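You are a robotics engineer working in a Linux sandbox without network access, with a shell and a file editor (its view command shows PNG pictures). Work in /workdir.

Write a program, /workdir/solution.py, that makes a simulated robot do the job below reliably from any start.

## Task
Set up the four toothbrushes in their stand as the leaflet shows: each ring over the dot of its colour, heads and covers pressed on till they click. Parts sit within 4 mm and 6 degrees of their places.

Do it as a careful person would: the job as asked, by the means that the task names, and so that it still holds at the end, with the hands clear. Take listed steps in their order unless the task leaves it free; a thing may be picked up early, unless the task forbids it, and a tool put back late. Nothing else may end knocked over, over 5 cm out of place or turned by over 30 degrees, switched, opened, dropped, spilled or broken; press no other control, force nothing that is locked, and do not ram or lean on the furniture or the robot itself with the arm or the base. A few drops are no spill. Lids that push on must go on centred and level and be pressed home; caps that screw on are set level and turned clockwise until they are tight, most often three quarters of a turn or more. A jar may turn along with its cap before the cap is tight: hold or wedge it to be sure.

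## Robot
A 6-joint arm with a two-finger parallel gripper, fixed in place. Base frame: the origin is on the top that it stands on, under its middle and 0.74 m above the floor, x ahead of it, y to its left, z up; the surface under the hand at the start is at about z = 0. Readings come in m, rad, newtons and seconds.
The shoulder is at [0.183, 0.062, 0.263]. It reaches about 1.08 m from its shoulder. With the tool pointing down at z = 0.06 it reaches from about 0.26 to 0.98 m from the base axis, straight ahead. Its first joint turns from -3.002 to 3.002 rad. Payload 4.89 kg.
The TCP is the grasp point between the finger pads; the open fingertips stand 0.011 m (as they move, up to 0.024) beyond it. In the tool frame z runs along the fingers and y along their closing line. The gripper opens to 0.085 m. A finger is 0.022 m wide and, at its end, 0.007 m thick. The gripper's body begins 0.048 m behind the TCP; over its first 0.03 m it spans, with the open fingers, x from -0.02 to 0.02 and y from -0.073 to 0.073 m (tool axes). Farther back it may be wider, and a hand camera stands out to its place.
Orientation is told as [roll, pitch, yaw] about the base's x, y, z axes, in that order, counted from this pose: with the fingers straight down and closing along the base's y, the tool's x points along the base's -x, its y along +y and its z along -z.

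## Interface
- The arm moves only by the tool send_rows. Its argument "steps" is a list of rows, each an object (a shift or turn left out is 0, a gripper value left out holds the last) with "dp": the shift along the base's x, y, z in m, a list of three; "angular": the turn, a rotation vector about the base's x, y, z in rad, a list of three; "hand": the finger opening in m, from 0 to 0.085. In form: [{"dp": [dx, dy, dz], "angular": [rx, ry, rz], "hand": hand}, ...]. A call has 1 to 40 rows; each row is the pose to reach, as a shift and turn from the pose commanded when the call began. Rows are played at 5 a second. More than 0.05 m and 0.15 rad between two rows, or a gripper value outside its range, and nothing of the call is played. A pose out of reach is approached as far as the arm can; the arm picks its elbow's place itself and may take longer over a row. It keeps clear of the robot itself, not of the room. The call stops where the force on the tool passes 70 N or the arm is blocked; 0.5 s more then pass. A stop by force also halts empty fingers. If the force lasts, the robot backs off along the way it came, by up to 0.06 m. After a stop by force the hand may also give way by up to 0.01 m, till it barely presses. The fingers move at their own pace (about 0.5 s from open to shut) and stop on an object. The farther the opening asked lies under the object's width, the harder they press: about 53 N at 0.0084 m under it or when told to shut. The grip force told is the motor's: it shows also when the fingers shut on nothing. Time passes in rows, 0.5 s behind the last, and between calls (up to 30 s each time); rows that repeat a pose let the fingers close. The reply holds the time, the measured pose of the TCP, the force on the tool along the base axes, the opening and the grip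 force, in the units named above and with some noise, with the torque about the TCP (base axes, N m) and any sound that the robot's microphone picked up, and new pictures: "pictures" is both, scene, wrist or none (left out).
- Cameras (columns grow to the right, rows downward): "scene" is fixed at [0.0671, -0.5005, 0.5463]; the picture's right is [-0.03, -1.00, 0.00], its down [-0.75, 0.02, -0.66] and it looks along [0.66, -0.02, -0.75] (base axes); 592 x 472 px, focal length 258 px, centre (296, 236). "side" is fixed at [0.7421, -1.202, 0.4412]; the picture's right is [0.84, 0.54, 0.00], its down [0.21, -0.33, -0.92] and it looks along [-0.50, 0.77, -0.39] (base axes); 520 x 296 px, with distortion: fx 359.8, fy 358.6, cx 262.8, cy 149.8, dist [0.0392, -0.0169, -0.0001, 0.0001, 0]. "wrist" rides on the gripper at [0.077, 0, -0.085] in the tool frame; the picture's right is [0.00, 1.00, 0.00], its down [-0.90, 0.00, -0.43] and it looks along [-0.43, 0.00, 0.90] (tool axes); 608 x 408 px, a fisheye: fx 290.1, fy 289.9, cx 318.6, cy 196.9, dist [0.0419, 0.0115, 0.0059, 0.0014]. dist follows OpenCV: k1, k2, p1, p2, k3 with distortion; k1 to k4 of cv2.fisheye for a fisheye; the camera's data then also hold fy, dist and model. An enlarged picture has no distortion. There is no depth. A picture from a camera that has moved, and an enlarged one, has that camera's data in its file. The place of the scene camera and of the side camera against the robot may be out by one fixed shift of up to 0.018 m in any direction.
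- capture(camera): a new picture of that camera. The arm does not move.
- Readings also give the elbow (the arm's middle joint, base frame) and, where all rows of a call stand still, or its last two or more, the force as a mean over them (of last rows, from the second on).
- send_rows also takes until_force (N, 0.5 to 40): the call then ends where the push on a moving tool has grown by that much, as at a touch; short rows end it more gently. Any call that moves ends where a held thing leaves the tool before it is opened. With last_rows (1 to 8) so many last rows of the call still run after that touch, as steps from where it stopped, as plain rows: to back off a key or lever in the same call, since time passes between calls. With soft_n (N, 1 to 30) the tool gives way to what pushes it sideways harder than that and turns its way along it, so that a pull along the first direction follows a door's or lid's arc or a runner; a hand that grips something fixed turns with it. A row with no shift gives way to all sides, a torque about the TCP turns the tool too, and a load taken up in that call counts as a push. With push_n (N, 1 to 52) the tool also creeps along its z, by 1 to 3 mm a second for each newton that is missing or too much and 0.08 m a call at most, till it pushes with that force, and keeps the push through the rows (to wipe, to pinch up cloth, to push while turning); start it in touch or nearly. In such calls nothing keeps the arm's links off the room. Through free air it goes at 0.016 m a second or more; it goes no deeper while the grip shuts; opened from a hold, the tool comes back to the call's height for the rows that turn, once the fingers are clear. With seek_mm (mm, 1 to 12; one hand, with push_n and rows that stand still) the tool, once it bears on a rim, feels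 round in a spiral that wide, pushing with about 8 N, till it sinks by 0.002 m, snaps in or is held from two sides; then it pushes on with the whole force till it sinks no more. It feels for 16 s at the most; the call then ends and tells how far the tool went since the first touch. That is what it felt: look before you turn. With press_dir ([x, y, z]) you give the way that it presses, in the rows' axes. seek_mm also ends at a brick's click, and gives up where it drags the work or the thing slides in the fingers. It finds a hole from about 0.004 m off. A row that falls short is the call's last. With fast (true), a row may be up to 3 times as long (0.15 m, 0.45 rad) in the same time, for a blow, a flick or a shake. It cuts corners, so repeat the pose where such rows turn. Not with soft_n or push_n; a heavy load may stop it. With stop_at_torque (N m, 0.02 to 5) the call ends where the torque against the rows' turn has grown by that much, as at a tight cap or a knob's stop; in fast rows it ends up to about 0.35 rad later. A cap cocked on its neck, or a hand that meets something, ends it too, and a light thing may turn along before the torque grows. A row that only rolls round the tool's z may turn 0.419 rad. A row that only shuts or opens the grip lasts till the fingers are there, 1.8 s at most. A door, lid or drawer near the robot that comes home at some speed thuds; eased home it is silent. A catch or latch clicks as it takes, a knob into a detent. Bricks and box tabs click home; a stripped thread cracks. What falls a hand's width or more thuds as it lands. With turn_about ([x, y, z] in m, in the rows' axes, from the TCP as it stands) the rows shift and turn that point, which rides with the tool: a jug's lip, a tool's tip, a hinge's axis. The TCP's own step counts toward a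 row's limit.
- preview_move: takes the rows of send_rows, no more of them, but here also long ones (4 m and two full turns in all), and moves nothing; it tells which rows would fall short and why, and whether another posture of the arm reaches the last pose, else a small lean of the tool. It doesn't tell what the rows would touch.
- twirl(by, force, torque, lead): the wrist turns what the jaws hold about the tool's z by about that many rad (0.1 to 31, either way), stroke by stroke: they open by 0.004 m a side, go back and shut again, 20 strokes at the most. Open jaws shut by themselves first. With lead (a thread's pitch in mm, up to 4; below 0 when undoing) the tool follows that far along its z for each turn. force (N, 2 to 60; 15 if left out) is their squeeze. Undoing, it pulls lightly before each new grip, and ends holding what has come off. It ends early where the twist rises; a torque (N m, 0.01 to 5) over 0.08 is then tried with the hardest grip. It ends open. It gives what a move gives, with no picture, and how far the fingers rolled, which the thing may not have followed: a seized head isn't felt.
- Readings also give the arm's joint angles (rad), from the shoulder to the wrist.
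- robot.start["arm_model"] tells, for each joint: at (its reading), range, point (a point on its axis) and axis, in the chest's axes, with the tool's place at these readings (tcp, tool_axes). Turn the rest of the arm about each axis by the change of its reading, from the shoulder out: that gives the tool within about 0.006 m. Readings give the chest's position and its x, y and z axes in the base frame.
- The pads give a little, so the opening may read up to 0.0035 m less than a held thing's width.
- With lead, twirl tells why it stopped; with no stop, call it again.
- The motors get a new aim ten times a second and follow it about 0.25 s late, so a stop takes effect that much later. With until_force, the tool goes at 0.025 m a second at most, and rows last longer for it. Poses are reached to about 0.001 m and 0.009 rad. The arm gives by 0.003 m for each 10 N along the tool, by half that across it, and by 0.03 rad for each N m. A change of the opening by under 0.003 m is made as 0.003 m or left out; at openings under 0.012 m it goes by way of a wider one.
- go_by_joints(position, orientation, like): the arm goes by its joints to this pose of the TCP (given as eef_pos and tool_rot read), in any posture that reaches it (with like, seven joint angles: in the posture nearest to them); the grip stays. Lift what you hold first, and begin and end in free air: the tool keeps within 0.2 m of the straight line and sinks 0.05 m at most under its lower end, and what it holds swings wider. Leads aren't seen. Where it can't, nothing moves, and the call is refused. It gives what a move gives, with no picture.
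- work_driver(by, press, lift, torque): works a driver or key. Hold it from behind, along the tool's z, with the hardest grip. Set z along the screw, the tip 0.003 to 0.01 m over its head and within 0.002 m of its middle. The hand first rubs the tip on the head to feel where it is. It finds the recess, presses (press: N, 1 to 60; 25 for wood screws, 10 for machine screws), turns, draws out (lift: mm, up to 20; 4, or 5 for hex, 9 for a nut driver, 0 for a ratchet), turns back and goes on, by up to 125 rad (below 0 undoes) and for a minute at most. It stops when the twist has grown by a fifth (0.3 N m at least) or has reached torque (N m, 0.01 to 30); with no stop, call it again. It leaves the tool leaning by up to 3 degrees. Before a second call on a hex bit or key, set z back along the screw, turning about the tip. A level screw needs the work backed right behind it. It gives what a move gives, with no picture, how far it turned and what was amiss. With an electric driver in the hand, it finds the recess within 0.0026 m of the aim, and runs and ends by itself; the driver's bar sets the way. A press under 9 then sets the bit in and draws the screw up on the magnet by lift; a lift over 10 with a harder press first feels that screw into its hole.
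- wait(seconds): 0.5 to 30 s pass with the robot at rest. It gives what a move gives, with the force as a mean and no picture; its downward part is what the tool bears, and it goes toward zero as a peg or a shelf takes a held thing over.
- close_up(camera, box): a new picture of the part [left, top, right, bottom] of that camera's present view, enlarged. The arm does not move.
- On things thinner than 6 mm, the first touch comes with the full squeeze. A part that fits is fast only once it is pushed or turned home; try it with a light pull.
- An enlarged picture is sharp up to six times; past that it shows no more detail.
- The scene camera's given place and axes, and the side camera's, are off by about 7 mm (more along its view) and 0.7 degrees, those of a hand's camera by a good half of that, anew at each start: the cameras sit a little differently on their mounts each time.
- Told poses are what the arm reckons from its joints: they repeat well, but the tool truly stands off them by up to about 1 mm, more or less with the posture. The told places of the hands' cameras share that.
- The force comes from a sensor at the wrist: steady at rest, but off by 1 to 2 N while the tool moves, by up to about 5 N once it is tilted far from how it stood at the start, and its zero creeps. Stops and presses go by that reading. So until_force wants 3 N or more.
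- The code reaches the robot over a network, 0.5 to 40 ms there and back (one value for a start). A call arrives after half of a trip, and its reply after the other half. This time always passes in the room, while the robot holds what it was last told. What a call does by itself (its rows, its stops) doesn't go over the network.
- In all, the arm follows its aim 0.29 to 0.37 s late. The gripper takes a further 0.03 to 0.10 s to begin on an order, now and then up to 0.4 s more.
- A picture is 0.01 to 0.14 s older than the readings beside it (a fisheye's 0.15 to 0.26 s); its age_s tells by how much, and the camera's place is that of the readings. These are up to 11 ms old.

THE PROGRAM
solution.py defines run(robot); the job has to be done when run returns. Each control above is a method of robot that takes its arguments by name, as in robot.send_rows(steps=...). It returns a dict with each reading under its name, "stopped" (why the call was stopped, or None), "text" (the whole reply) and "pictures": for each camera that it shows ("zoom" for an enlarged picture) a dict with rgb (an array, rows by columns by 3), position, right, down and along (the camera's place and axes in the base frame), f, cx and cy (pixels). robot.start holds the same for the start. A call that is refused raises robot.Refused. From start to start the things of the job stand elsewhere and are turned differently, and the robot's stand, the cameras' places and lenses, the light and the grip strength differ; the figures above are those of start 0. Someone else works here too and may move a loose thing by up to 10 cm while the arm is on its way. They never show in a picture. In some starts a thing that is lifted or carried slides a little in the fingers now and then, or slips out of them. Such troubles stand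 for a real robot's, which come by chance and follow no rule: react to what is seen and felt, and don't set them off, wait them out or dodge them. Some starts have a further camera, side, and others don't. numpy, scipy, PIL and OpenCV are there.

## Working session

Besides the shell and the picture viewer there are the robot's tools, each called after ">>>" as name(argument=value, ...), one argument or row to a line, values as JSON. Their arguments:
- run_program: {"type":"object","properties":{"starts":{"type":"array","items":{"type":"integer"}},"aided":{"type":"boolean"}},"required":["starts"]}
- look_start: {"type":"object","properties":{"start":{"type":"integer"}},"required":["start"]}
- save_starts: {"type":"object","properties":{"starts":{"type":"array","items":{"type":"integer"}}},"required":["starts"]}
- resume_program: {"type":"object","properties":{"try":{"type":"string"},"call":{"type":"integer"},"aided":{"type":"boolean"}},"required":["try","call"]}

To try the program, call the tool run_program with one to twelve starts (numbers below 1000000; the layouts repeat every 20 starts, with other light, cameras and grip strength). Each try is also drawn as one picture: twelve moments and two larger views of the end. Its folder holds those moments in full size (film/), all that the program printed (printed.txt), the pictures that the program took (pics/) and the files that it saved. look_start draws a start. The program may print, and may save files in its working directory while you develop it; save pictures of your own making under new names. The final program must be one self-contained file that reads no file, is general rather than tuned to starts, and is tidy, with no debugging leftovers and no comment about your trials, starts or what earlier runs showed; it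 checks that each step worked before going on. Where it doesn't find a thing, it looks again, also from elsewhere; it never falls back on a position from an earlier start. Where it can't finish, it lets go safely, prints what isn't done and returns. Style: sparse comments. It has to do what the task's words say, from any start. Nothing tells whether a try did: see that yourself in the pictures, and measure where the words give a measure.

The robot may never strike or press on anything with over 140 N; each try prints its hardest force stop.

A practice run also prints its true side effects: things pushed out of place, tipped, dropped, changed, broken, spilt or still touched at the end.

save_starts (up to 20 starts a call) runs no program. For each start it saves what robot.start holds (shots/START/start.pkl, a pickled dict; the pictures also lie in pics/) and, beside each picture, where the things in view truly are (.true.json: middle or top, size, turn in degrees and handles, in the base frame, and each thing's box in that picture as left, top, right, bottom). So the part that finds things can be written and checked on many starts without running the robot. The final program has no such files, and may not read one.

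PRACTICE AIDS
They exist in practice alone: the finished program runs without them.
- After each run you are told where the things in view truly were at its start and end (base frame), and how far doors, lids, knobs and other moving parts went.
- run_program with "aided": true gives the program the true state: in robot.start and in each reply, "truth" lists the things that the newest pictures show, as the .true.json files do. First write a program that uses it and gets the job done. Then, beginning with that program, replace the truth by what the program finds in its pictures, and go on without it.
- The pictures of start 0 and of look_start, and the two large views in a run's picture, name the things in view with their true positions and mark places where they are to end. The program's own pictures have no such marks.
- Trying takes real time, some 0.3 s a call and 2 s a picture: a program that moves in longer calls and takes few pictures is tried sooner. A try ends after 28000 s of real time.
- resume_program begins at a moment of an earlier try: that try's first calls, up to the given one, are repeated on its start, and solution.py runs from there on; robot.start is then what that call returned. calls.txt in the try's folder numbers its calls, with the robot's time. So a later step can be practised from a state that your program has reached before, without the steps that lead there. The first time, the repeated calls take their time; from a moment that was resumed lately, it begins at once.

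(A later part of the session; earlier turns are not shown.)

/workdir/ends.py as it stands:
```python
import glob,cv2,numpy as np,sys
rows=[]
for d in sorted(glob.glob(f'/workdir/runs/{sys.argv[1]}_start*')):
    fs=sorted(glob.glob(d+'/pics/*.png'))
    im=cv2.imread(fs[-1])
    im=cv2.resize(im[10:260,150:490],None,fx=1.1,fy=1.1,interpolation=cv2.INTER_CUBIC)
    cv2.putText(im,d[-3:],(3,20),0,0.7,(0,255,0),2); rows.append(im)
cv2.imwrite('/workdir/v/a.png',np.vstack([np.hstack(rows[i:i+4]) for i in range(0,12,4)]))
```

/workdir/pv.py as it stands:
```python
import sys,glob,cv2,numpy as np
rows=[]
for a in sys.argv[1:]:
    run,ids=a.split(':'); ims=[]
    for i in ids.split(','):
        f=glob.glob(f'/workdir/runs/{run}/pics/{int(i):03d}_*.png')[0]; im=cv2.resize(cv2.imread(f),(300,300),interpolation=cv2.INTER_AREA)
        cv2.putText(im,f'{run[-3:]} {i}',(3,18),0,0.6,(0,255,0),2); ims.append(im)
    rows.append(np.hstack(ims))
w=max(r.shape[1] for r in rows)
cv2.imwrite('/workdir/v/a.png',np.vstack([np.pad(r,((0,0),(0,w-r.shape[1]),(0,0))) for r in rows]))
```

>>> run_program(
  starts=[412,413,414,415,416,417,418,419,422,435,442,455],
)

```text
start 412: the program ran to its end; ended at 697 s after 424 calls; force stops 0; side effects: none; picture: runs/064_start412/film.png
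truly, at the start (base frame, m): toothbrush stand middle [0.302, -0.565, 0.018], turned 177.0 degrees; toothbrush handle middle [0.247, -0.88, 0.078], turned 90.0 degrees; blue marker ring middle [0.373, -0.705, 0.004], turned 138.0 degrees; toothbrush handle middle [0.247, -0.82, 0.078], turned 90.0 degrees; pink marker ring middle [0.323, -0.88, 0.008], turned 90.0 degrees; toothbrush handle middle [0.247, -0.76, 0.078], turned 90.0 degrees; green marker ring middle [0.323, -0.7, 0.008], turned 90.0 degrees; toothbrush handle middle [0.247, -0.7, 0.078], turned 90.0 degrees; orange marker ring middle [0.407, -0.748, 0.004], turned 169.0 degrees; sonic brush head middle [0.334, -0.308, 0.037], turned 94.0 degrees; travel cover middle [0.257, -0.314, 0.047], turned 94.0 degrees; sonic brush head middle [0.329, -0.248, 0.037], turned 94.0 degrees; travel cover middle [0.253, -0.254, 0.047], turned 94.0 degrees; sonic brush head middle [0.325, -0.188, 0.037], turned 94.0 degrees; travel cover middle [0.249, -0.194, 0.047], turned 94.0 degrees; sonic brush head middle [0.321, -0.129, 0.037], turned 94.0 degrees
truly, at the end (base frame, m): toothbrush stand middle [0.302, -0.565, 0.018], turned 177.0 degrees; toothbrush handle middle [0.272, -0.565, 0.082], turned 178.0 degrees; blue marker ring middle [0.391, -0.569, 0.13], turned -135.0 degrees; toothbrush handle middle [0.331, -0.568, 0.082], turned 177.0 degrees; pink marker ring middle [0.331, -0.567, 0.13], turned -136.0 degrees; toothbrush handle middle [0.211, -0.56, 0.082], turned 177.0 degrees; green marker ring middle [0.272, -0.565, 0.13], turned 147.0 degrees; toothbrush handle middle [0.392, -0.569, 0.082], turned 177.0 degrees; orange marker ring middle [0.211, -0.56, 0.13], turned -134.0 degrees; sonic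 brush head middle [0.392, -0.568, 0.168], turned 177.0 degrees; travel cover middle [0.392, -0.569, 0.163], turned 97.0 degrees; sonic brush head middle [0.211, -0.56, 0.168], turned 177.0 degrees; travel cover middle [0.211, -0.56, 0.163], turned 166.0 degrees; sonic brush head middle [0.331, -0.567, 0.168], turned 178.0 degrees; travel cover middle [0.331, -0.568, 0.163], turned -123.0 degrees; sonic brush head middle [0.272, -0.564, 0.168], turned 176.0 degrees

start 413: the program ran to its end; ended at 718 s after 434 calls; force stops 0; side effects: none; picture: runs/064_start413/film.png
truly, at the start (base frame, m): toothbrush stand middle [0.353, -0.544, 0.018], turned 61.0 degrees; toothbrush handle middle [0.247, -0.93, 0.078], turned 90.0 degrees; blue marker ring middle [0.301, -0.837, 0.008], turned 124.0 degrees; toothbrush handle middle [0.247, -0.87, 0.078], turned 90.0 degrees; pink marker ring middle [0.323, -0.93, 0.008], turned 90.0 degrees; toothbrush handle middle [0.247, -0.81, 0.078], turned 90.0 degrees; green marker ring middle [0.323, -0.75, 0.008], turned 90.0 degrees; toothbrush handle middle [0.247, -0.75, 0.078], turned 90.0 degrees; orange marker ring middle [0.404, -0.768, 0.004], turned -126.0 degrees; sonic brush head middle [0.335, -0.355, 0.037], turned 95.0 degrees; travel cover middle [0.259, -0.362, 0.047], turned 95.0 degrees; sonic brush head middle [0.33, -0.295, 0.037], turned 95.0 degrees; travel cover middle [0.253, -0.302, 0.047], turned 95.0 degrees; sonic brush head middle [0.324, -0.235, 0.037], turned 95.0 degrees; travel cover middle [0.248, -0.242, 0.047], turned 95.0 degrees; sonic brush head middle [0.319, -0.176, 0.037], turned 95.0 degrees
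truly, at the end (base frame, m): toothbrush stand middle [0.353, -0.544, 0.018], turned 61.0 degrees; toothbrush handle middle [0.309, -0.624, 0.082], turned 62.0 degrees; blue marker ring middle [0.309, -0.624, 0.13], turned -1.0 degrees; toothbrush handle middle [0.339, -0.57, 0.082], turned 61.0 degrees; pink marker ring middle [0.34, -0.571, 0.13], turned 40.0 degrees; toothbrush handle middle [0.367, -0.519, 0.082], turned 60.0 degrees; green marker ring middle [0.366, -0.519, 0.13], turned 101.0 degrees; toothbrush handle middle [0.396, -0.466, 0.082], turned 61.0 degrees; orange marker ring middle [0.397, -0.466, 0.13], turned 176.0 degrees; sonic brush head middle [0.397, -0.466, 0.168], turned 61.0 degrees; travel cover middle [0.396, -0.466, 0.163], turned 51.0 degrees; sonic brush head middle [0.367, -0.519, 0.168], turned 61.0 degrees; travel cover middle [0.367, -0.519, 0.163], turned 58.0 degrees; sonic brush head middle [0.34, -0.571, 0.168], turned 62.0 degrees; travel cover middle [0.339, -0.57, 0.163], turned 61.0 degrees; sonic brush head middle [0.31, -0.624, 0.168], turned 62.0 degrees

start 414: the program ran to its end; ended at 556 s after 355 calls; force stops 0; side effects: none; picture: runs/064_start414/film.png
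truly, at the start (base frame, m): toothbrush stand middle [0.398, -0.538, 0.018], turned 124.0 degrees; toothbrush handle middle [0.297, -0.93, 0.078], turned 90.0 degrees; blue marker ring middle [0.456, -0.835, 0.004], turned -123.0 degrees; toothbrush handle middle [0.297, -0.87, 0.078], turned 90.0 degrees; pink marker ring middle [0.373, -0.93, 0.008], turned 90.0 degrees; toothbrush handle middle [0.297, -0.81, 0.078], turned 90.0 degrees; green marker ring middle [0.373, -0.75, 0.008], turned 90.0 degrees; toothbrush handle middle [0.297, -0.75, 0.078], turned 90.0 degrees; orange marker ring middle [0.389, -0.792, 0.008], turned 148.0 degrees; sonic brush head middle [0.374, -0.35, 0.037], turned 90.0 degrees; travel cover middle [0.297, -0.35, 0.047], turned 90.0 degrees; sonic brush head middle [0.374, -0.29, 0.037], turned 90.0 degrees; travel cover middle [0.297, -0.29, 0.047], turned 90.0 degrees; sonic brush head middle [0.374, -0.23, 0.037], turned 90.0 degrees; travel cover middle [0.297, -0.23, 0.047], turned 90.0 degrees; sonic brush head middle [0.374, -0.17, 0.037], turned 90.0 degrees
truly, at the end (base frame, m): toothbrush stand middle [0.398, -0.538, 0.018], turned 124.0 degrees; toothbrush handle middle [0.448, -0.612, 0.082], turned 123.0 degrees; blue marker ring middle [0.448, -0.612, 0.13], turned -91.0 degrees; toothbrush handle middle [0.415, -0.563, 0.082], turned 124.0 degrees; pink marker ring middle [0.415, -0.563, 0.13], turned 163.0 degrees; toothbrush handle middle [0.381, -0.514, 0.082], turned 123.0 degrees; green marker ring middle [0.38, -0.514, 0.13], turned 114.0 degrees; toothbrush handle middle [0.347, -0.464, 0.082], turned 124.0 degrees; orange marker ring middle [0.347, -0.464, 0.13], turned 178.0 degrees; sonic brush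 head middle [0.347, -0.464, 0.168], turned 124.0 degrees; travel cover middle [0.347, -0.464, 0.163], turned 114.0 degrees; sonic brush head middle [0.381, -0.514, 0.168], turned 125.0 degrees; travel cover middle [0.381, -0.514, 0.163], turned 124.0 degrees; sonic brush head middle [0.416, -0.563, 0.168], turned 124.0 degrees; travel cover middle [0.415, -0.563, 0.163], turned 123.0 degrees; sonic brush head middle [0.449, -0.612, 0.168], turned 125.0 degrees

start 415: the program ran to its end; ended at 642 s after 380 calls; force stops 0; side effects: none; picture: runs/064_start415/film.png
truly, at the start (base frame, m): toothbrush stand middle [0.345, -0.506, 0.018], turned -20.0 degrees; toothbrush handle middle [0.228, -0.841, 0.078], turned 77.0 degrees; blue marker ring middle [0.353, -0.743, 0.008], turned 51.0 degrees; toothbrush handle middle [0.241, -0.783, 0.078], turned 77.0 degrees; pink marker ring middle [0.302, -0.858, 0.008], turned 77.0 degrees; toothbrush handle middle [0.254, -0.724, 0.078], turned 77.0 degrees; green marker ring middle [0.342, -0.683, 0.008], turned 77.0 degrees; toothbrush handle middle [0.268, -0.666, 0.078], turned 77.0 degrees; orange marker ring middle [0.359, -0.824, 0.004], turned -17.0 degrees; sonic brush head middle [0.319, -0.305, 0.037], turned 85.0 degrees; travel cover middle [0.242, -0.298, 0.047], turned 85.0 degrees; sonic brush head middle [0.324, -0.245, 0.037], turned 85.0 degrees; travel cover middle [0.248, -0.238, 0.047], turned 85.0 degrees; sonic brush head middle [0.329, -0.185, 0.037], turned 85.0 degrees; travel cover middle [0.253, -0.178, 0.047], turned 85.0 degrees; sonic brush head middle [0.335, -0.125, 0.037], turned 85.0 degrees
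truly, at the end (base frame, m): toothbrush stand middle [0.345, -0.506, 0.018], turned -20.0 degrees; toothbrush handle middle [0.373, -0.516, 0.082], turned -21.0 degrees; blue marker ring middle [0.26, -0.475, 0.13], turned -28.0 degrees; toothbrush handle middle [0.429, -0.537, 0.082], turned -21.0 degrees; pink marker ring middle [0.316, -0.496, 0.13], turned -75.0 degrees; toothbrush handle middle [0.317, -0.496, 0.082], turned -20.0 degrees; green marker ring middle [0.373, -0.517, 0.13], turned -44.0 degrees; toothbrush handle middle [0.261, -0.475, 0.082], turned -20.0 degrees; orange marker ring middle [0.428, -0.537, 0.13], turned -92.0 degrees; sonic brush head middle [0.261, -0.475, 0.168], turned -21.0 degrees; travel cover middle [0.261, -0.475, 0.163], turned -101.0 degrees; sonic brush head middle [0.316, -0.497, 0.168], turned -21.0 degrees; travel cover middle [0.317, -0.496, 0.163], turned -111.0 degrees; sonic brush head middle [0.428, -0.537, 0.168], turned -20.0 degrees; travel cover middle [0.429, -0.537, 0.163], turned -100.0 degrees; sonic brush head middle [0.373, -0.517, 0.168], turned -19.0 degrees

start 416: the program ran to its end; ended at 660 s after 392 calls; force stops 0; side effects: none; picture: runs/064_start416/film.png
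truly, at the start (base frame, m): toothbrush stand middle [0.335, -0.499, 0.018], turned -58.0 degrees; toothbrush handle middle [0.301, -0.885, 0.078], turned 92.0 degrees; blue marker ring middle [0.425, -0.806, 0.004], turned -82.0 degrees; toothbrush handle middle [0.299, -0.825, 0.078], turned 92.0 degrees; pink marker ring middle [0.377, -0.882, 0.008], turned 92.0 degrees; toothbrush handle middle [0.296, -0.765, 0.078], turned 92.0 degrees; green marker ring middle [0.37, -0.702, 0.008], turned 92.0 degrees; toothbrush handle middle [0.294, -0.705, 0.078], turned 92.0 degrees; orange marker ring middle [0.453, -0.765, 0.004], turned 176.0 degrees; sonic brush head middle [0.374, -0.3, 0.037], turned 90.0 degrees; travel cover middle [0.297, -0.3, 0.047], turned 90.0 degrees; sonic brush head middle [0.374, -0.24, 0.037], turned 90.0 degrees; travel cover middle [0.297, -0.24, 0.047], turned 90.0 degrees; sonic brush head middle [0.374, -0.18, 0.037], turned 90.0 degrees; travel cover middle [0.297, -0.18, 0.047], turned 90.0 degrees; sonic brush head middle [0.374, -0.12, 0.037], turned 90.0 degrees
truly, at the end (base frame, m): toothbrush stand middle [0.335, -0.499, 0.018], turned -58.0 degrees; toothbrush handle middle [0.384, -0.575, 0.082], turned -58.0 degrees; blue marker ring middle [0.288, -0.422, 0.13], turned 141.0 degrees; toothbrush handle middle [0.352, -0.525, 0.082], turned -57.0 degrees; pink marker ring middle [0.32, -0.473, 0.13], turned -85.0 degrees; toothbrush handle middle [0.319, -0.473, 0.082], turned -57.0 degrees; green marker ring middle [0.352, -0.525, 0.13], turned -26.0 degrees; toothbrush handle middle [0.288, -0.422, 0.082], turned -57.0 degrees; orange marker ring middle [0.383, -0.575, 0.13], turned 10.0 degrees; sonic brush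 head middle [0.287, -0.422, 0.168], turned -58.0 degrees; travel cover middle [0.288, -0.422, 0.163], turned -69.0 degrees; sonic brush head middle [0.319, -0.473, 0.168], turned -58.0 degrees; travel cover middle [0.319, -0.473, 0.163], turned -59.0 degrees; sonic brush head middle [0.351, -0.525, 0.168], turned -58.0 degrees; travel cover middle [0.352, -0.525, 0.163], turned -24.0 degrees; sonic brush head middle [0.383, -0.576, 0.168], turned -58.0 degrees

start 417: the program ran to its end; ended at 545 s after 367 calls; force stops 0; side effects: none; picture: runs/064_start417/film.png
truly, at the start (base frame, m): toothbrush stand middle [0.342, -0.512, 0.018], turned 144.0 degrees; toothbrush handle middle [0.295, -0.864, 0.078], turned 89.0 degrees; blue marker ring middle [0.439, -0.827, 0.004], turned 9.0 degrees; toothbrush handle middle [0.296, -0.804, 0.078], turned 89.0 degrees; pink marker ring middle [0.371, -0.865, 0.008], turned 89.0 degrees; toothbrush handle middle [0.297, -0.744, 0.078], turned 89.0 degrees; green marker ring middle [0.374, -0.685, 0.008], turned 89.0 degrees; toothbrush handle middle [0.298, -0.684, 0.078], turned 89.0 degrees; orange marker ring middle [0.391, -0.811, 0.008], turned -70.0 degrees; sonic brush head middle [0.374, -0.3, 0.037], turned 90.0 degrees; travel cover middle [0.297, -0.3, 0.047], turned 90.0 degrees; sonic brush head middle [0.374, -0.24, 0.037], turned 90.0 degrees; travel cover middle [0.297, -0.24, 0.047], turned 90.0 degrees; sonic brush head middle [0.374, -0.18, 0.037], turned 90.0 degrees; travel cover middle [0.297, -0.18, 0.047], turned 90.0 degrees; sonic brush head middle [0.374, -0.12, 0.037], turned 90.0 degrees
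truly, at the end (base frame, m): toothbrush stand middle [0.342, -0.512, 0.018], turned 144.0 degrees; toothbrush handle middle [0.414, -0.564, 0.082], turned 143.0 degrees; blue marker ring middle [0.414, -0.565, 0.13], turned 99.0 degrees; toothbrush handle middle [0.365, -0.529, 0.082], turned 143.0 degrees; pink marker ring middle [0.364, -0.529, 0.13], turned 153.0 degrees; toothbrush handle middle [0.317, -0.493, 0.082], turned 142.0 degrees; green marker ring middle [0.316, -0.493, 0.13], turned -168.0 degrees; toothbrush handle middle [0.269, -0.459, 0.082], turned 144.0 degrees; orange marker ring middle [0.269, -0.459, 0.13], turned 23.0 degrees; sonic brush head middle [0.27, -0.458, 0.168], turned 144.0 degrees; travel cover middle [0.269, -0.459, 0.163], turned 63.0 degrees; sonic brush head middle [0.317, -0.493, 0.168], turned 142.0 degrees; travel cover middle [0.317, -0.493, 0.163], turned 139.0 degrees; sonic brush head middle [0.365, -0.528, 0.168], turned 144.0 degrees; travel cover middle [0.365, -0.529, 0.163], turned 143.0 degrees; sonic brush head middle [0.414, -0.564, 0.168], turned 144.0 degrees

start 418: the program ran to its end; ended at 649 s after 396 calls; force stops 0; side effects: none; picture: runs/064_start418/film.png
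truly, at the start (base frame, m): toothbrush stand middle [0.335, -0.543, 0.018], turned 9.0 degrees; toothbrush handle middle [0.297, -0.83, 0.078], turned 90.0 degrees; blue marker ring middle [0.357, -0.684, 0.008], turned -16.0 degrees; toothbrush handle middle [0.297, -0.77, 0.078], turned 90.0 degrees; pink marker ring middle [0.373, -0.83, 0.008], turned 90.0 degrees; toothbrush handle middle [0.297, -0.71, 0.078], turned 90.0 degrees; green marker ring middle [0.373, -0.65, 0.008], turned 90.0 degrees; toothbrush handle middle [0.297, -0.65, 0.078], turned 90.0 degrees; orange marker ring middle [0.464, -0.726, 0.004], turned 68.0 degrees; sonic brush head middle [0.374, -0.25, 0.037], turned 90.0 degrees; travel cover middle [0.297, -0.25, 0.047], turned 90.0 degrees; sonic brush head middle [0.374, -0.19, 0.037], turned 90.0 degrees; travel cover middle [0.297, -0.19, 0.047], turned 90.0 degrees; sonic brush head middle [0.374, -0.13, 0.037], turned 90.0 degrees; travel cover middle [0.297, -0.13, 0.047], turned 90.0 degrees; sonic brush head middle [0.374, -0.07, 0.037], turned 90.0 degrees
truly, at the end (base frame, m): toothbrush stand middle [0.335, -0.543, 0.018], turned 9.0 degrees; toothbrush handle middle [0.305, -0.548, 0.082], turned 10.0 degrees; blue marker ring middle [0.245, -0.556, 0.13], turned -117.0 degrees; toothbrush handle middle [0.364, -0.538, 0.082], turned 8.0 degrees; pink marker ring middle [0.306, -0.547, 0.13], turned -93.0 degrees; toothbrush handle middle [0.246, -0.556, 0.082], turned 8.0 degrees; green marker ring middle [0.364, -0.538, 0.13], turned 48.0 degrees; toothbrush handle middle [0.424, -0.53, 0.082], turned 8.0 degrees; orange marker ring middle [0.425, -0.53, 0.13], turned -73.0 degrees; sonic brush head middle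 [0.424, -0.531, 0.168], turned 8.0 degrees; travel cover middle [0.424, -0.53, 0.163], turned -72.0 degrees; sonic brush head middle [0.246, -0.557, 0.168], turned 8.0 degrees; travel cover middle [0.246, -0.556, 0.163], turned 49.0 degrees; sonic brush head middle [0.365, -0.539, 0.168], turned 8.0 degrees; travel cover middle [0.364, -0.538, 0.163], turned -112.0 degrees; sonic brush head middle [0.306, -0.549, 0.168], turned 8.0 degrees

start 419: the program ran to its end; ended at 570 s after 359 calls; force stops 0; side effects: none; picture: runs/064_start419/film.png
truly, at the start (base frame, m): toothbrush stand middle [0.402, -0.5, 0.018], turned -177.0 degrees; toothbrush handle middle [0.297, -0.88, 0.078], turned 90.0 degrees; blue marker ring middle [0.339, -0.831, 0.008], turned 64.0 degrees; toothbrush handle middle [0.297, -0.82, 0.078], turned 90.0 degrees; pink marker ring middle [0.373, -0.88, 0.008], turned 90.0 degrees; toothbrush handle middle [0.297, -0.76, 0.078], turned 90.0 degrees; green marker ring middle [0.373, -0.7, 0.008], turned 90.0 degrees; toothbrush handle middle [0.297, -0.7, 0.078], turned 90.0 degrees; orange marker ring middle [0.336, -0.708, 0.008], turned -124.0 degrees; sonic brush head middle [0.369, -0.302, 0.037], turned 85.0 degrees; travel cover middle [0.293, -0.294, 0.047], turned 85.0 degrees; sonic brush head middle [0.375, -0.242, 0.037], turned 85.0 degrees; travel cover middle [0.299, -0.235, 0.047], turned 85.0 degrees; sonic brush head middle [0.381, -0.182, 0.037], turned 85.0 degrees; travel cover middle [0.305, -0.175, 0.047], turned 85.0 degrees; sonic brush head middle [0.387, -0.123, 0.037], turned 85.0 degrees
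truly, at the end (base frame, m): toothbrush stand middle [0.402, -0.5, 0.018], turned -177.0 degrees; toothbrush handle middle [0.311, -0.505, 0.082], turned -176.0 degrees; blue marker ring middle [0.492, -0.495, 0.13], turned 124.0 degrees; toothbrush handle middle [0.373, -0.502, 0.082], turned -176.0 degrees; pink marker ring middle [0.432, -0.498, 0.13], turned -123.0 degrees; toothbrush handle middle [0.432, -0.499, 0.082], turned -177.0 degrees; green marker ring middle [0.373, -0.502, 0.13], turned 114.0 degrees; toothbrush handle middle [0.492, -0.495, 0.082], turned -176.0 degrees; orange marker ring middle [0.311, -0.506, 0.13], turned 11.0 degrees; sonic brush head middle [0.492, -0.494, 0.168], turned -177.0 degrees; travel cover middle [0.492, -0.495, 0.163], turned 103.0 degrees; sonic brush head middle [0.432, -0.498, 0.168], turned -177.0 degrees; travel cover middle [0.432, -0.499, 0.163], turned -178.0 degrees; sonic brush head middle [0.373, -0.501, 0.168], turned -176.0 degrees; travel cover middle [0.373, -0.502, 0.163], turned 93.0 degrees; sonic brush head middle [0.311, -0.505, 0.168], turned -176.0 degrees

start 422: the program ran to its end; ended at 788 s after 438 calls; force stops 0; side effects: none; picture: runs/064_start422/film.png
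truly, at the start (base frame, m): toothbrush stand middle [0.328, -0.578, 0.018], turned -4.0 degrees; toothbrush handle middle [0.297, -0.88, 0.078], turned 90.0 degrees; blue marker ring middle [0.393, -0.742, 0.008], turned 119.0 degrees; toothbrush handle middle [0.297, -0.82, 0.078], turned 90.0 degrees; pink marker ring middle [0.373, -0.88, 0.008], turned 90.0 degrees; toothbrush handle middle [0.297, -0.76, 0.078], turned 90.0 degrees; green marker ring middle [0.373, -0.7, 0.008], turned 90.0 degrees; toothbrush handle middle [0.297, -0.7, 0.078], turned 90.0 degrees; orange marker ring middle [0.373, -0.82, 0.008], turned 90.0 degrees; sonic brush head middle [0.374, -0.3, 0.037], turned 90.0 degrees; travel cover middle [0.297, -0.3, 0.047], turned 90.0 degrees; sonic brush head middle [0.374, -0.24, 0.037], turned 90.0 degrees; travel cover middle [0.297, -0.24, 0.047], turned 90.0 degrees; sonic brush head middle [0.374, -0.18, 0.037], turned 90.0 degrees; travel cover middle [0.297, -0.18, 0.047], turned 90.0 degrees; sonic brush head middle [0.374, -0.12, 0.037], turned 90.0 degrees
truly, at the end (base frame, m): toothbrush stand middle [0.328, -0.578, 0.018], turned -4.0 degrees; toothbrush handle middle [0.358, -0.58, 0.082], turned -5.0 degrees; blue marker ring middle [0.238, -0.572, 0.13], turned 65.0 degrees; toothbrush handle middle [0.298, -0.576, 0.082], turned -5.0 degrees; pink marker ring middle [0.297, -0.576, 0.13], turned -21.0 degrees; toothbrush handle middle [0.418, -0.584, 0.082], turned -4.0 degrees; green marker ring middle [0.358, -0.58, 0.13], turned 68.0 degrees; toothbrush handle middle [0.238, -0.572, 0.082], turned -4.0 degrees; orange marker ring middle [0.419, -0.584, 0.13], turned 37.0 degrees; sonic brush head middle [0.238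, -0.572, 0.168], turned -4.0 degrees; travel cover middle [0.238, -0.572, 0.163], turned -14.0 degrees; sonic brush head middle [0.418, -0.585, 0.168], turned -4.0 degrees; travel cover middle [0.418, -0.584, 0.163], turned -87.0 degrees; sonic brush head middle [0.298, -0.577, 0.168], turned -4.0 degrees; travel cover middle [0.298, -0.576, 0.163], turned -23.0 degrees; sonic brush head middle [0.358, -0.581, 0.168], turned -4.0 degrees

start 435: the program ran to its end; ended at 663 s after 408 calls; force stops 0; side effects: none; picture: runs/064_start435/film.png
truly, at the start (base frame, m): toothbrush stand middle [0.345, -0.506, 0.018], turned -20.0 degrees; toothbrush handle middle [0.228, -0.841, 0.078], turned 77.0 degrees; blue marker ring middle [0.353, -0.743, 0.008], turned 51.0 degrees; toothbrush handle middle [0.241, -0.783, 0.078], turned 77.0 degrees; pink marker ring middle [0.302, -0.858, 0.008], turned 77.0 degrees; toothbrush handle middle [0.254, -0.724, 0.078], turned 77.0 degrees; green marker ring middle [0.342, -0.683, 0.008], turned 77.0 degrees; toothbrush handle middle [0.268, -0.666, 0.078], turned 77.0 degrees; orange marker ring middle [0.359, -0.824, 0.004], turned -17.0 degrees; sonic brush head middle [0.319, -0.305, 0.037], turned 85.0 degrees; travel cover middle [0.242, -0.298, 0.047], turned 85.0 degrees; sonic brush head middle [0.324, -0.245, 0.037], turned 85.0 degrees; travel cover middle [0.248, -0.238, 0.047], turned 85.0 degrees; sonic brush head middle [0.329, -0.185, 0.037], turned 85.0 degrees; travel cover middle [0.253, -0.178, 0.047], turned 85.0 degrees; sonic brush head middle [0.335, -0.125, 0.037], turned 85.0 degrees
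truly, at the end (base frame, m): toothbrush stand middle [0.345, -0.506, 0.018], turned -20.0 degrees; toothbrush handle middle [0.374, -0.516, 0.082], turned -23.0 degrees; blue marker ring middle [0.261, -0.475, 0.13], turned -71.0 degrees; toothbrush handle middle [0.43, -0.537, 0.082], turned -21.0 degrees; pink marker ring middle [0.316, -0.495, 0.13], turned 0.0 degrees; toothbrush handle middle [0.317, -0.495, 0.082], turned -19.0 degrees; green marker ring middle [0.374, -0.516, 0.13], turned 12.0 degrees; toothbrush handle middle [0.261, -0.474, 0.082], turned -19.0 degrees; orange marker ring middle [0.43, -0.537, 0.13], turned -86.0 degrees; sonic brush head middle [0.261, -0.475, 0.168], turned -21.0 degrees; travel cover middle [0.261, -0.474, 0.163], turned -100.0 degrees; sonic brush head middle [0.316, -0.496, 0.168], turned -20.0 degrees; travel cover middle [0.317, -0.495, 0.163], turned -112.0 degrees; sonic brush head middle [0.43, -0.538, 0.168], turned -20.0 degrees; travel cover middle [0.43, -0.537, 0.163], turned -100.0 degrees; sonic brush head middle [0.374, -0.517, 0.168], turned -20.0 degrees

start 442: the program ran to its end; ended at 652 s after 398 calls; force stops 0; side effects: none; picture: runs/064_start442/film.png
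truly, at the start (base frame, m): toothbrush stand middle [0.328, -0.578, 0.018], turned -4.0 degrees; toothbrush handle middle [0.297, -0.88, 0.078], turned 90.0 degrees; blue marker ring middle [0.393, -0.742, 0.008], turned 119.0 degrees; toothbrush handle middle [0.297, -0.82, 0.078], turned 90.0 degrees; pink marker ring middle [0.373, -0.88, 0.008], turned 90.0 degrees; toothbrush handle middle [0.297, -0.76, 0.078], turned 90.0 degrees; green marker ring middle [0.373, -0.7, 0.008], turned 90.0 degrees; toothbrush handle middle [0.297, -0.7, 0.078], turned 90.0 degrees; orange marker ring middle [0.373, -0.82, 0.008], turned 90.0 degrees; sonic brush head middle [0.374, -0.3, 0.037], turned 90.0 degrees; travel cover middle [0.297, -0.3, 0.047], turned 90.0 degrees; sonic brush head middle [0.374, -0.24, 0.037], turned 90.0 degrees; travel cover middle [0.297, -0.24, 0.047], turned 90.0 degrees; sonic brush head middle [0.374, -0.18, 0.037], turned 90.0 degrees; travel cover middle [0.297, -0.18, 0.047], turned 90.0 degrees; sonic brush head middle [0.374, -0.12, 0.037], turned 90.0 degrees
truly, at the end (base frame, m): toothbrush stand middle [0.328, -0.578, 0.018], turned -4.0 degrees; toothbrush handle middle [0.359, -0.58, 0.082], turned -5.0 degrees; blue marker ring middle [0.237, -0.572, 0.13], turned -57.0 degrees; toothbrush handle middle [0.298, -0.576, 0.082], turned -5.0 degrees; pink marker ring middle [0.298, -0.577, 0.13], turned -42.0 degrees; toothbrush handle middle [0.418, -0.583, 0.082], turned -3.0 degrees; green marker ring middle [0.359, -0.58, 0.13], turned -24.0 degrees; toothbrush handle middle [0.238, -0.572, 0.082], turned -5.0 degrees; orange marker ring middle [0.418, -0.583, 0.13], turned -13.0 degrees; sonic brush head middle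 [0.238, -0.573, 0.168], turned -4.0 degrees; travel cover middle [0.238, -0.572, 0.163], turned -17.0 degrees; sonic brush head middle [0.418, -0.584, 0.168], turned -4.0 degrees; travel cover middle [0.418, -0.583, 0.163], turned -84.0 degrees; sonic brush head middle [0.298, -0.577, 0.168], turned -4.0 degrees; travel cover middle [0.298, -0.576, 0.163], turned -94.0 degrees; sonic brush head middle [0.359, -0.58, 0.168], turned -5.0 degrees

start 455: the program ran to its end; ended at 659 s after 383 calls; force stops 0; side effects: none; picture: runs/064_start455/film.png
truly, at the start (base frame, m): toothbrush stand middle [0.345, -0.506, 0.018], turned -20.0 degrees; toothbrush handle middle [0.228, -0.841, 0.078], turned 77.0 degrees; blue marker ring middle [0.353, -0.743, 0.008], turned 51.0 degrees; toothbrush handle middle [0.241, -0.783, 0.078], turned 77.0 degrees; pink marker ring middle [0.302, -0.858, 0.008], turned 77.0 degrees; toothbrush handle middle [0.254, -0.724, 0.078], turned 77.0 degrees; green marker ring middle [0.342, -0.683, 0.008], turned 77.0 degrees; toothbrush handle middle [0.268, -0.666, 0.078], turned 77.0 degrees; orange marker ring middle [0.359, -0.824, 0.004], turned -17.0 degrees; sonic brush head middle [0.319, -0.305, 0.037], turned 85.0 degrees; travel cover middle [0.242, -0.298, 0.047], turned 85.0 degrees; sonic brush head middle [0.324, -0.245, 0.037], turned 85.0 degrees; travel cover middle [0.248, -0.238, 0.047], turned 85.0 degrees; sonic brush head middle [0.329, -0.185, 0.037], turned 85.0 degrees; travel cover middle [0.253, -0.178, 0.047], turned 85.0 degrees; sonic brush head middle [0.335, -0.125, 0.037], turned 85.0 degrees
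truly, at the end (base frame, m): toothbrush stand middle [0.345, -0.506, 0.018], turned -20.0 degrees; toothbrush handle middle [0.373, -0.517, 0.082], turned -21.0 degrees; blue marker ring middle [0.261, -0.474, 0.13], turned -59.0 degrees; toothbrush handle middle [0.429, -0.537, 0.082], turned -21.0 degrees; pink marker ring middle [0.317, -0.495, 0.13], turned -44.0 degrees; toothbrush handle middle [0.317, -0.495, 0.082], turned -20.0 degrees; green marker ring middle [0.373, -0.517, 0.13], turned -34.0 degrees; toothbrush handle middle [0.261, -0.475, 0.082], turned -20.0 degrees; orange marker ring middle [0.429, -0.537, 0.13], turned -118.0 degrees; sonic brush head middle [0.261, -0.475, 0.168], turned -21.0 degrees; travel cover middle [0.261, -0.475, 0.163], turned -101.0 degrees; sonic brush head middle [0.317, -0.496, 0.168], turned -20.0 degrees; travel cover middle [0.317, -0.495, 0.163], turned -21.0 degrees; sonic brush head middle [0.429, -0.538, 0.168], turned -21.0 degrees; travel cover middle [0.429, -0.537, 0.163], turned 10.0 degrees; sonic brush head middle [0.373, -0.517, 0.168], turned -20.0 degrees
```

```bash
cd /workdir && md5sum solution.py solution_v8_plain.py; python3 ends.py 064; cat runs/064_start*/printed.txt | wc -c; grep -c capture runs/064_start*/calls.txt; for d in runs/06[34]_start*; do n=$(grep -c capture $d/calls.txt); [ $n -gt 4 ] && echo $d $(ls $d/pics/*.png | xargs -n1 basename | sed 's/_zoom.png//; s/_wrist.png/W/' | grep -v "^000" | tr '\n' ' ' | grep -oE "([0-9]+ ){0,7}[0-9]+W [0-9]+W [0-9]+W( [0-9]+W?){0,5}" | tr '\n' '|'); done
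```

```text
760197cbdf4ee6936840732bc11dd388  solution.py
760197cbdf4ee6936840732bc11dd388  solution_v8_plain.py
0
runs/064_start412/calls.txt:10
runs/064_start413/calls.txt:13
runs/064_start414/calls.txt:4
runs/064_start415/calls.txt:4
runs/064_start416/calls.txt:4
runs/064_start417/calls.txt:4
runs/064_start418/calls.txt:4
runs/064_start419/calls.txt:4
runs/064_start422/calls.txt:8
runs/064_start435/calls.txt:14
runs/064_start442/calls.txt:4
runs/064_start455/calls.txt:4
runs/063_start406 026 029 033 041 046 049 052 063W 066W 068W 072 076 080 082 085|
runs/063_start407 099 107 112 116 118 120 123 126W 129W 131W 133 136 140 142 150|
runs/064_start412 024 026 029 033 045W 047W 050W 054 057 061 064 066|073 077 079 087 095 099 101 112W 114W 117W 120 124 127 129 132|
runs/064_start413 047 050 053 060 066 070 072 086W 088W 091W 094 098 101 104 106|181 190 196 200 201 203 205 209W 211W 213W 215 217 221 223 230W|
runs/064_start422 350 351 357 363 376 377 380 389W 392W 394W 396 398 401 404W 407|
runs/064_start435 003W 004W 006W 009W 011W 012|
```

View /workdir/v/a.png

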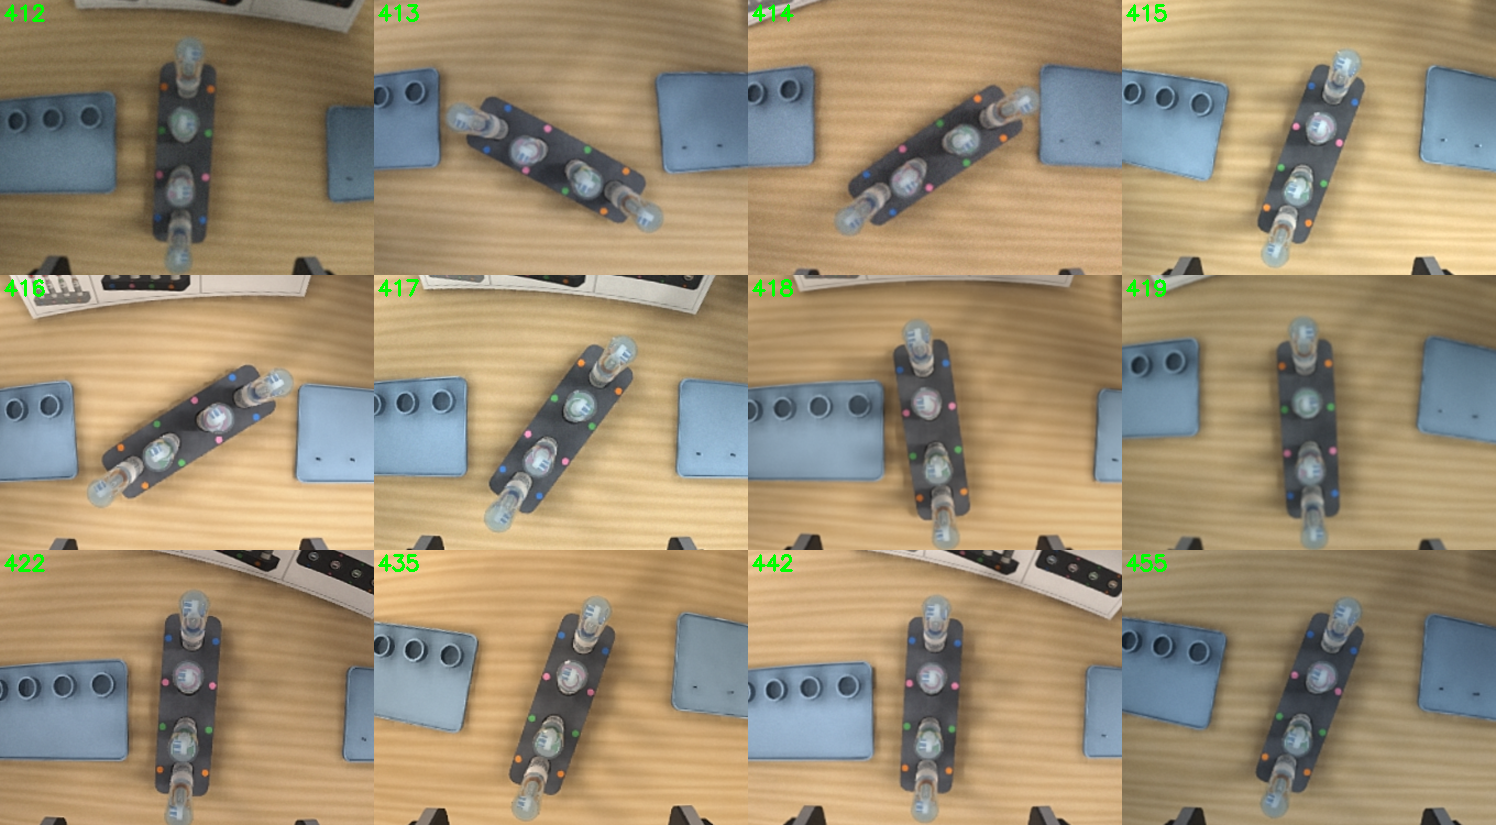

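```bash
cd /workdir && python3 pv.py 063_start406:46,49,52,63,66,72 063_start407:116,118,120,123,129,133 064_start412:29,33,45,47,54,57 064_start412:95,99,101,112,114,120 && cp v/a.png v/b.png && ls runs/064_start413/pics/*.png runs/064_start422/pics/*.png | xargs -n1 basename | sed 's/_zoom.png//; s/_wrist.png/W/' | tr '\n' ' ' | grep -oE "(181 190 196[^|]{0,90}|376 377 380[^|]{0,90})"; ls runs/064_start435/pics/*.png | xargs -n1 basename | sed 's/_zoom.png//; s/_wrist.png/W/' | head -40 | tr '\n' ' '; python3 pv.py 064_start413:66,70,72,86,88,94 064_start413:201,203,205,209,221,230 064_start422:377,380,389,394,401,404 064_start435:3,4,6,9,11,12
```

```text
181 190 196 200 201 203 205 209W 211W 213W 215 217 221 223 230W 232W 234W 236 239 242 245 253 260 261
376 377 380 389W 392W 394W 396 398 401 404W 407 410 413 415 431 433 443 452 459 475 476 479 481 483 4
000_scene.png 000_side.png 000W 003W 004W 006W 009W 011W 012_scene.png 013_side.png 016W 018 021 023 026 028 032W 033 034W 035_scene.png 036_side.png 038W 039 042 045 049 058 067 070 074 083 085 091 095 099 108 113 117 122 130 
```

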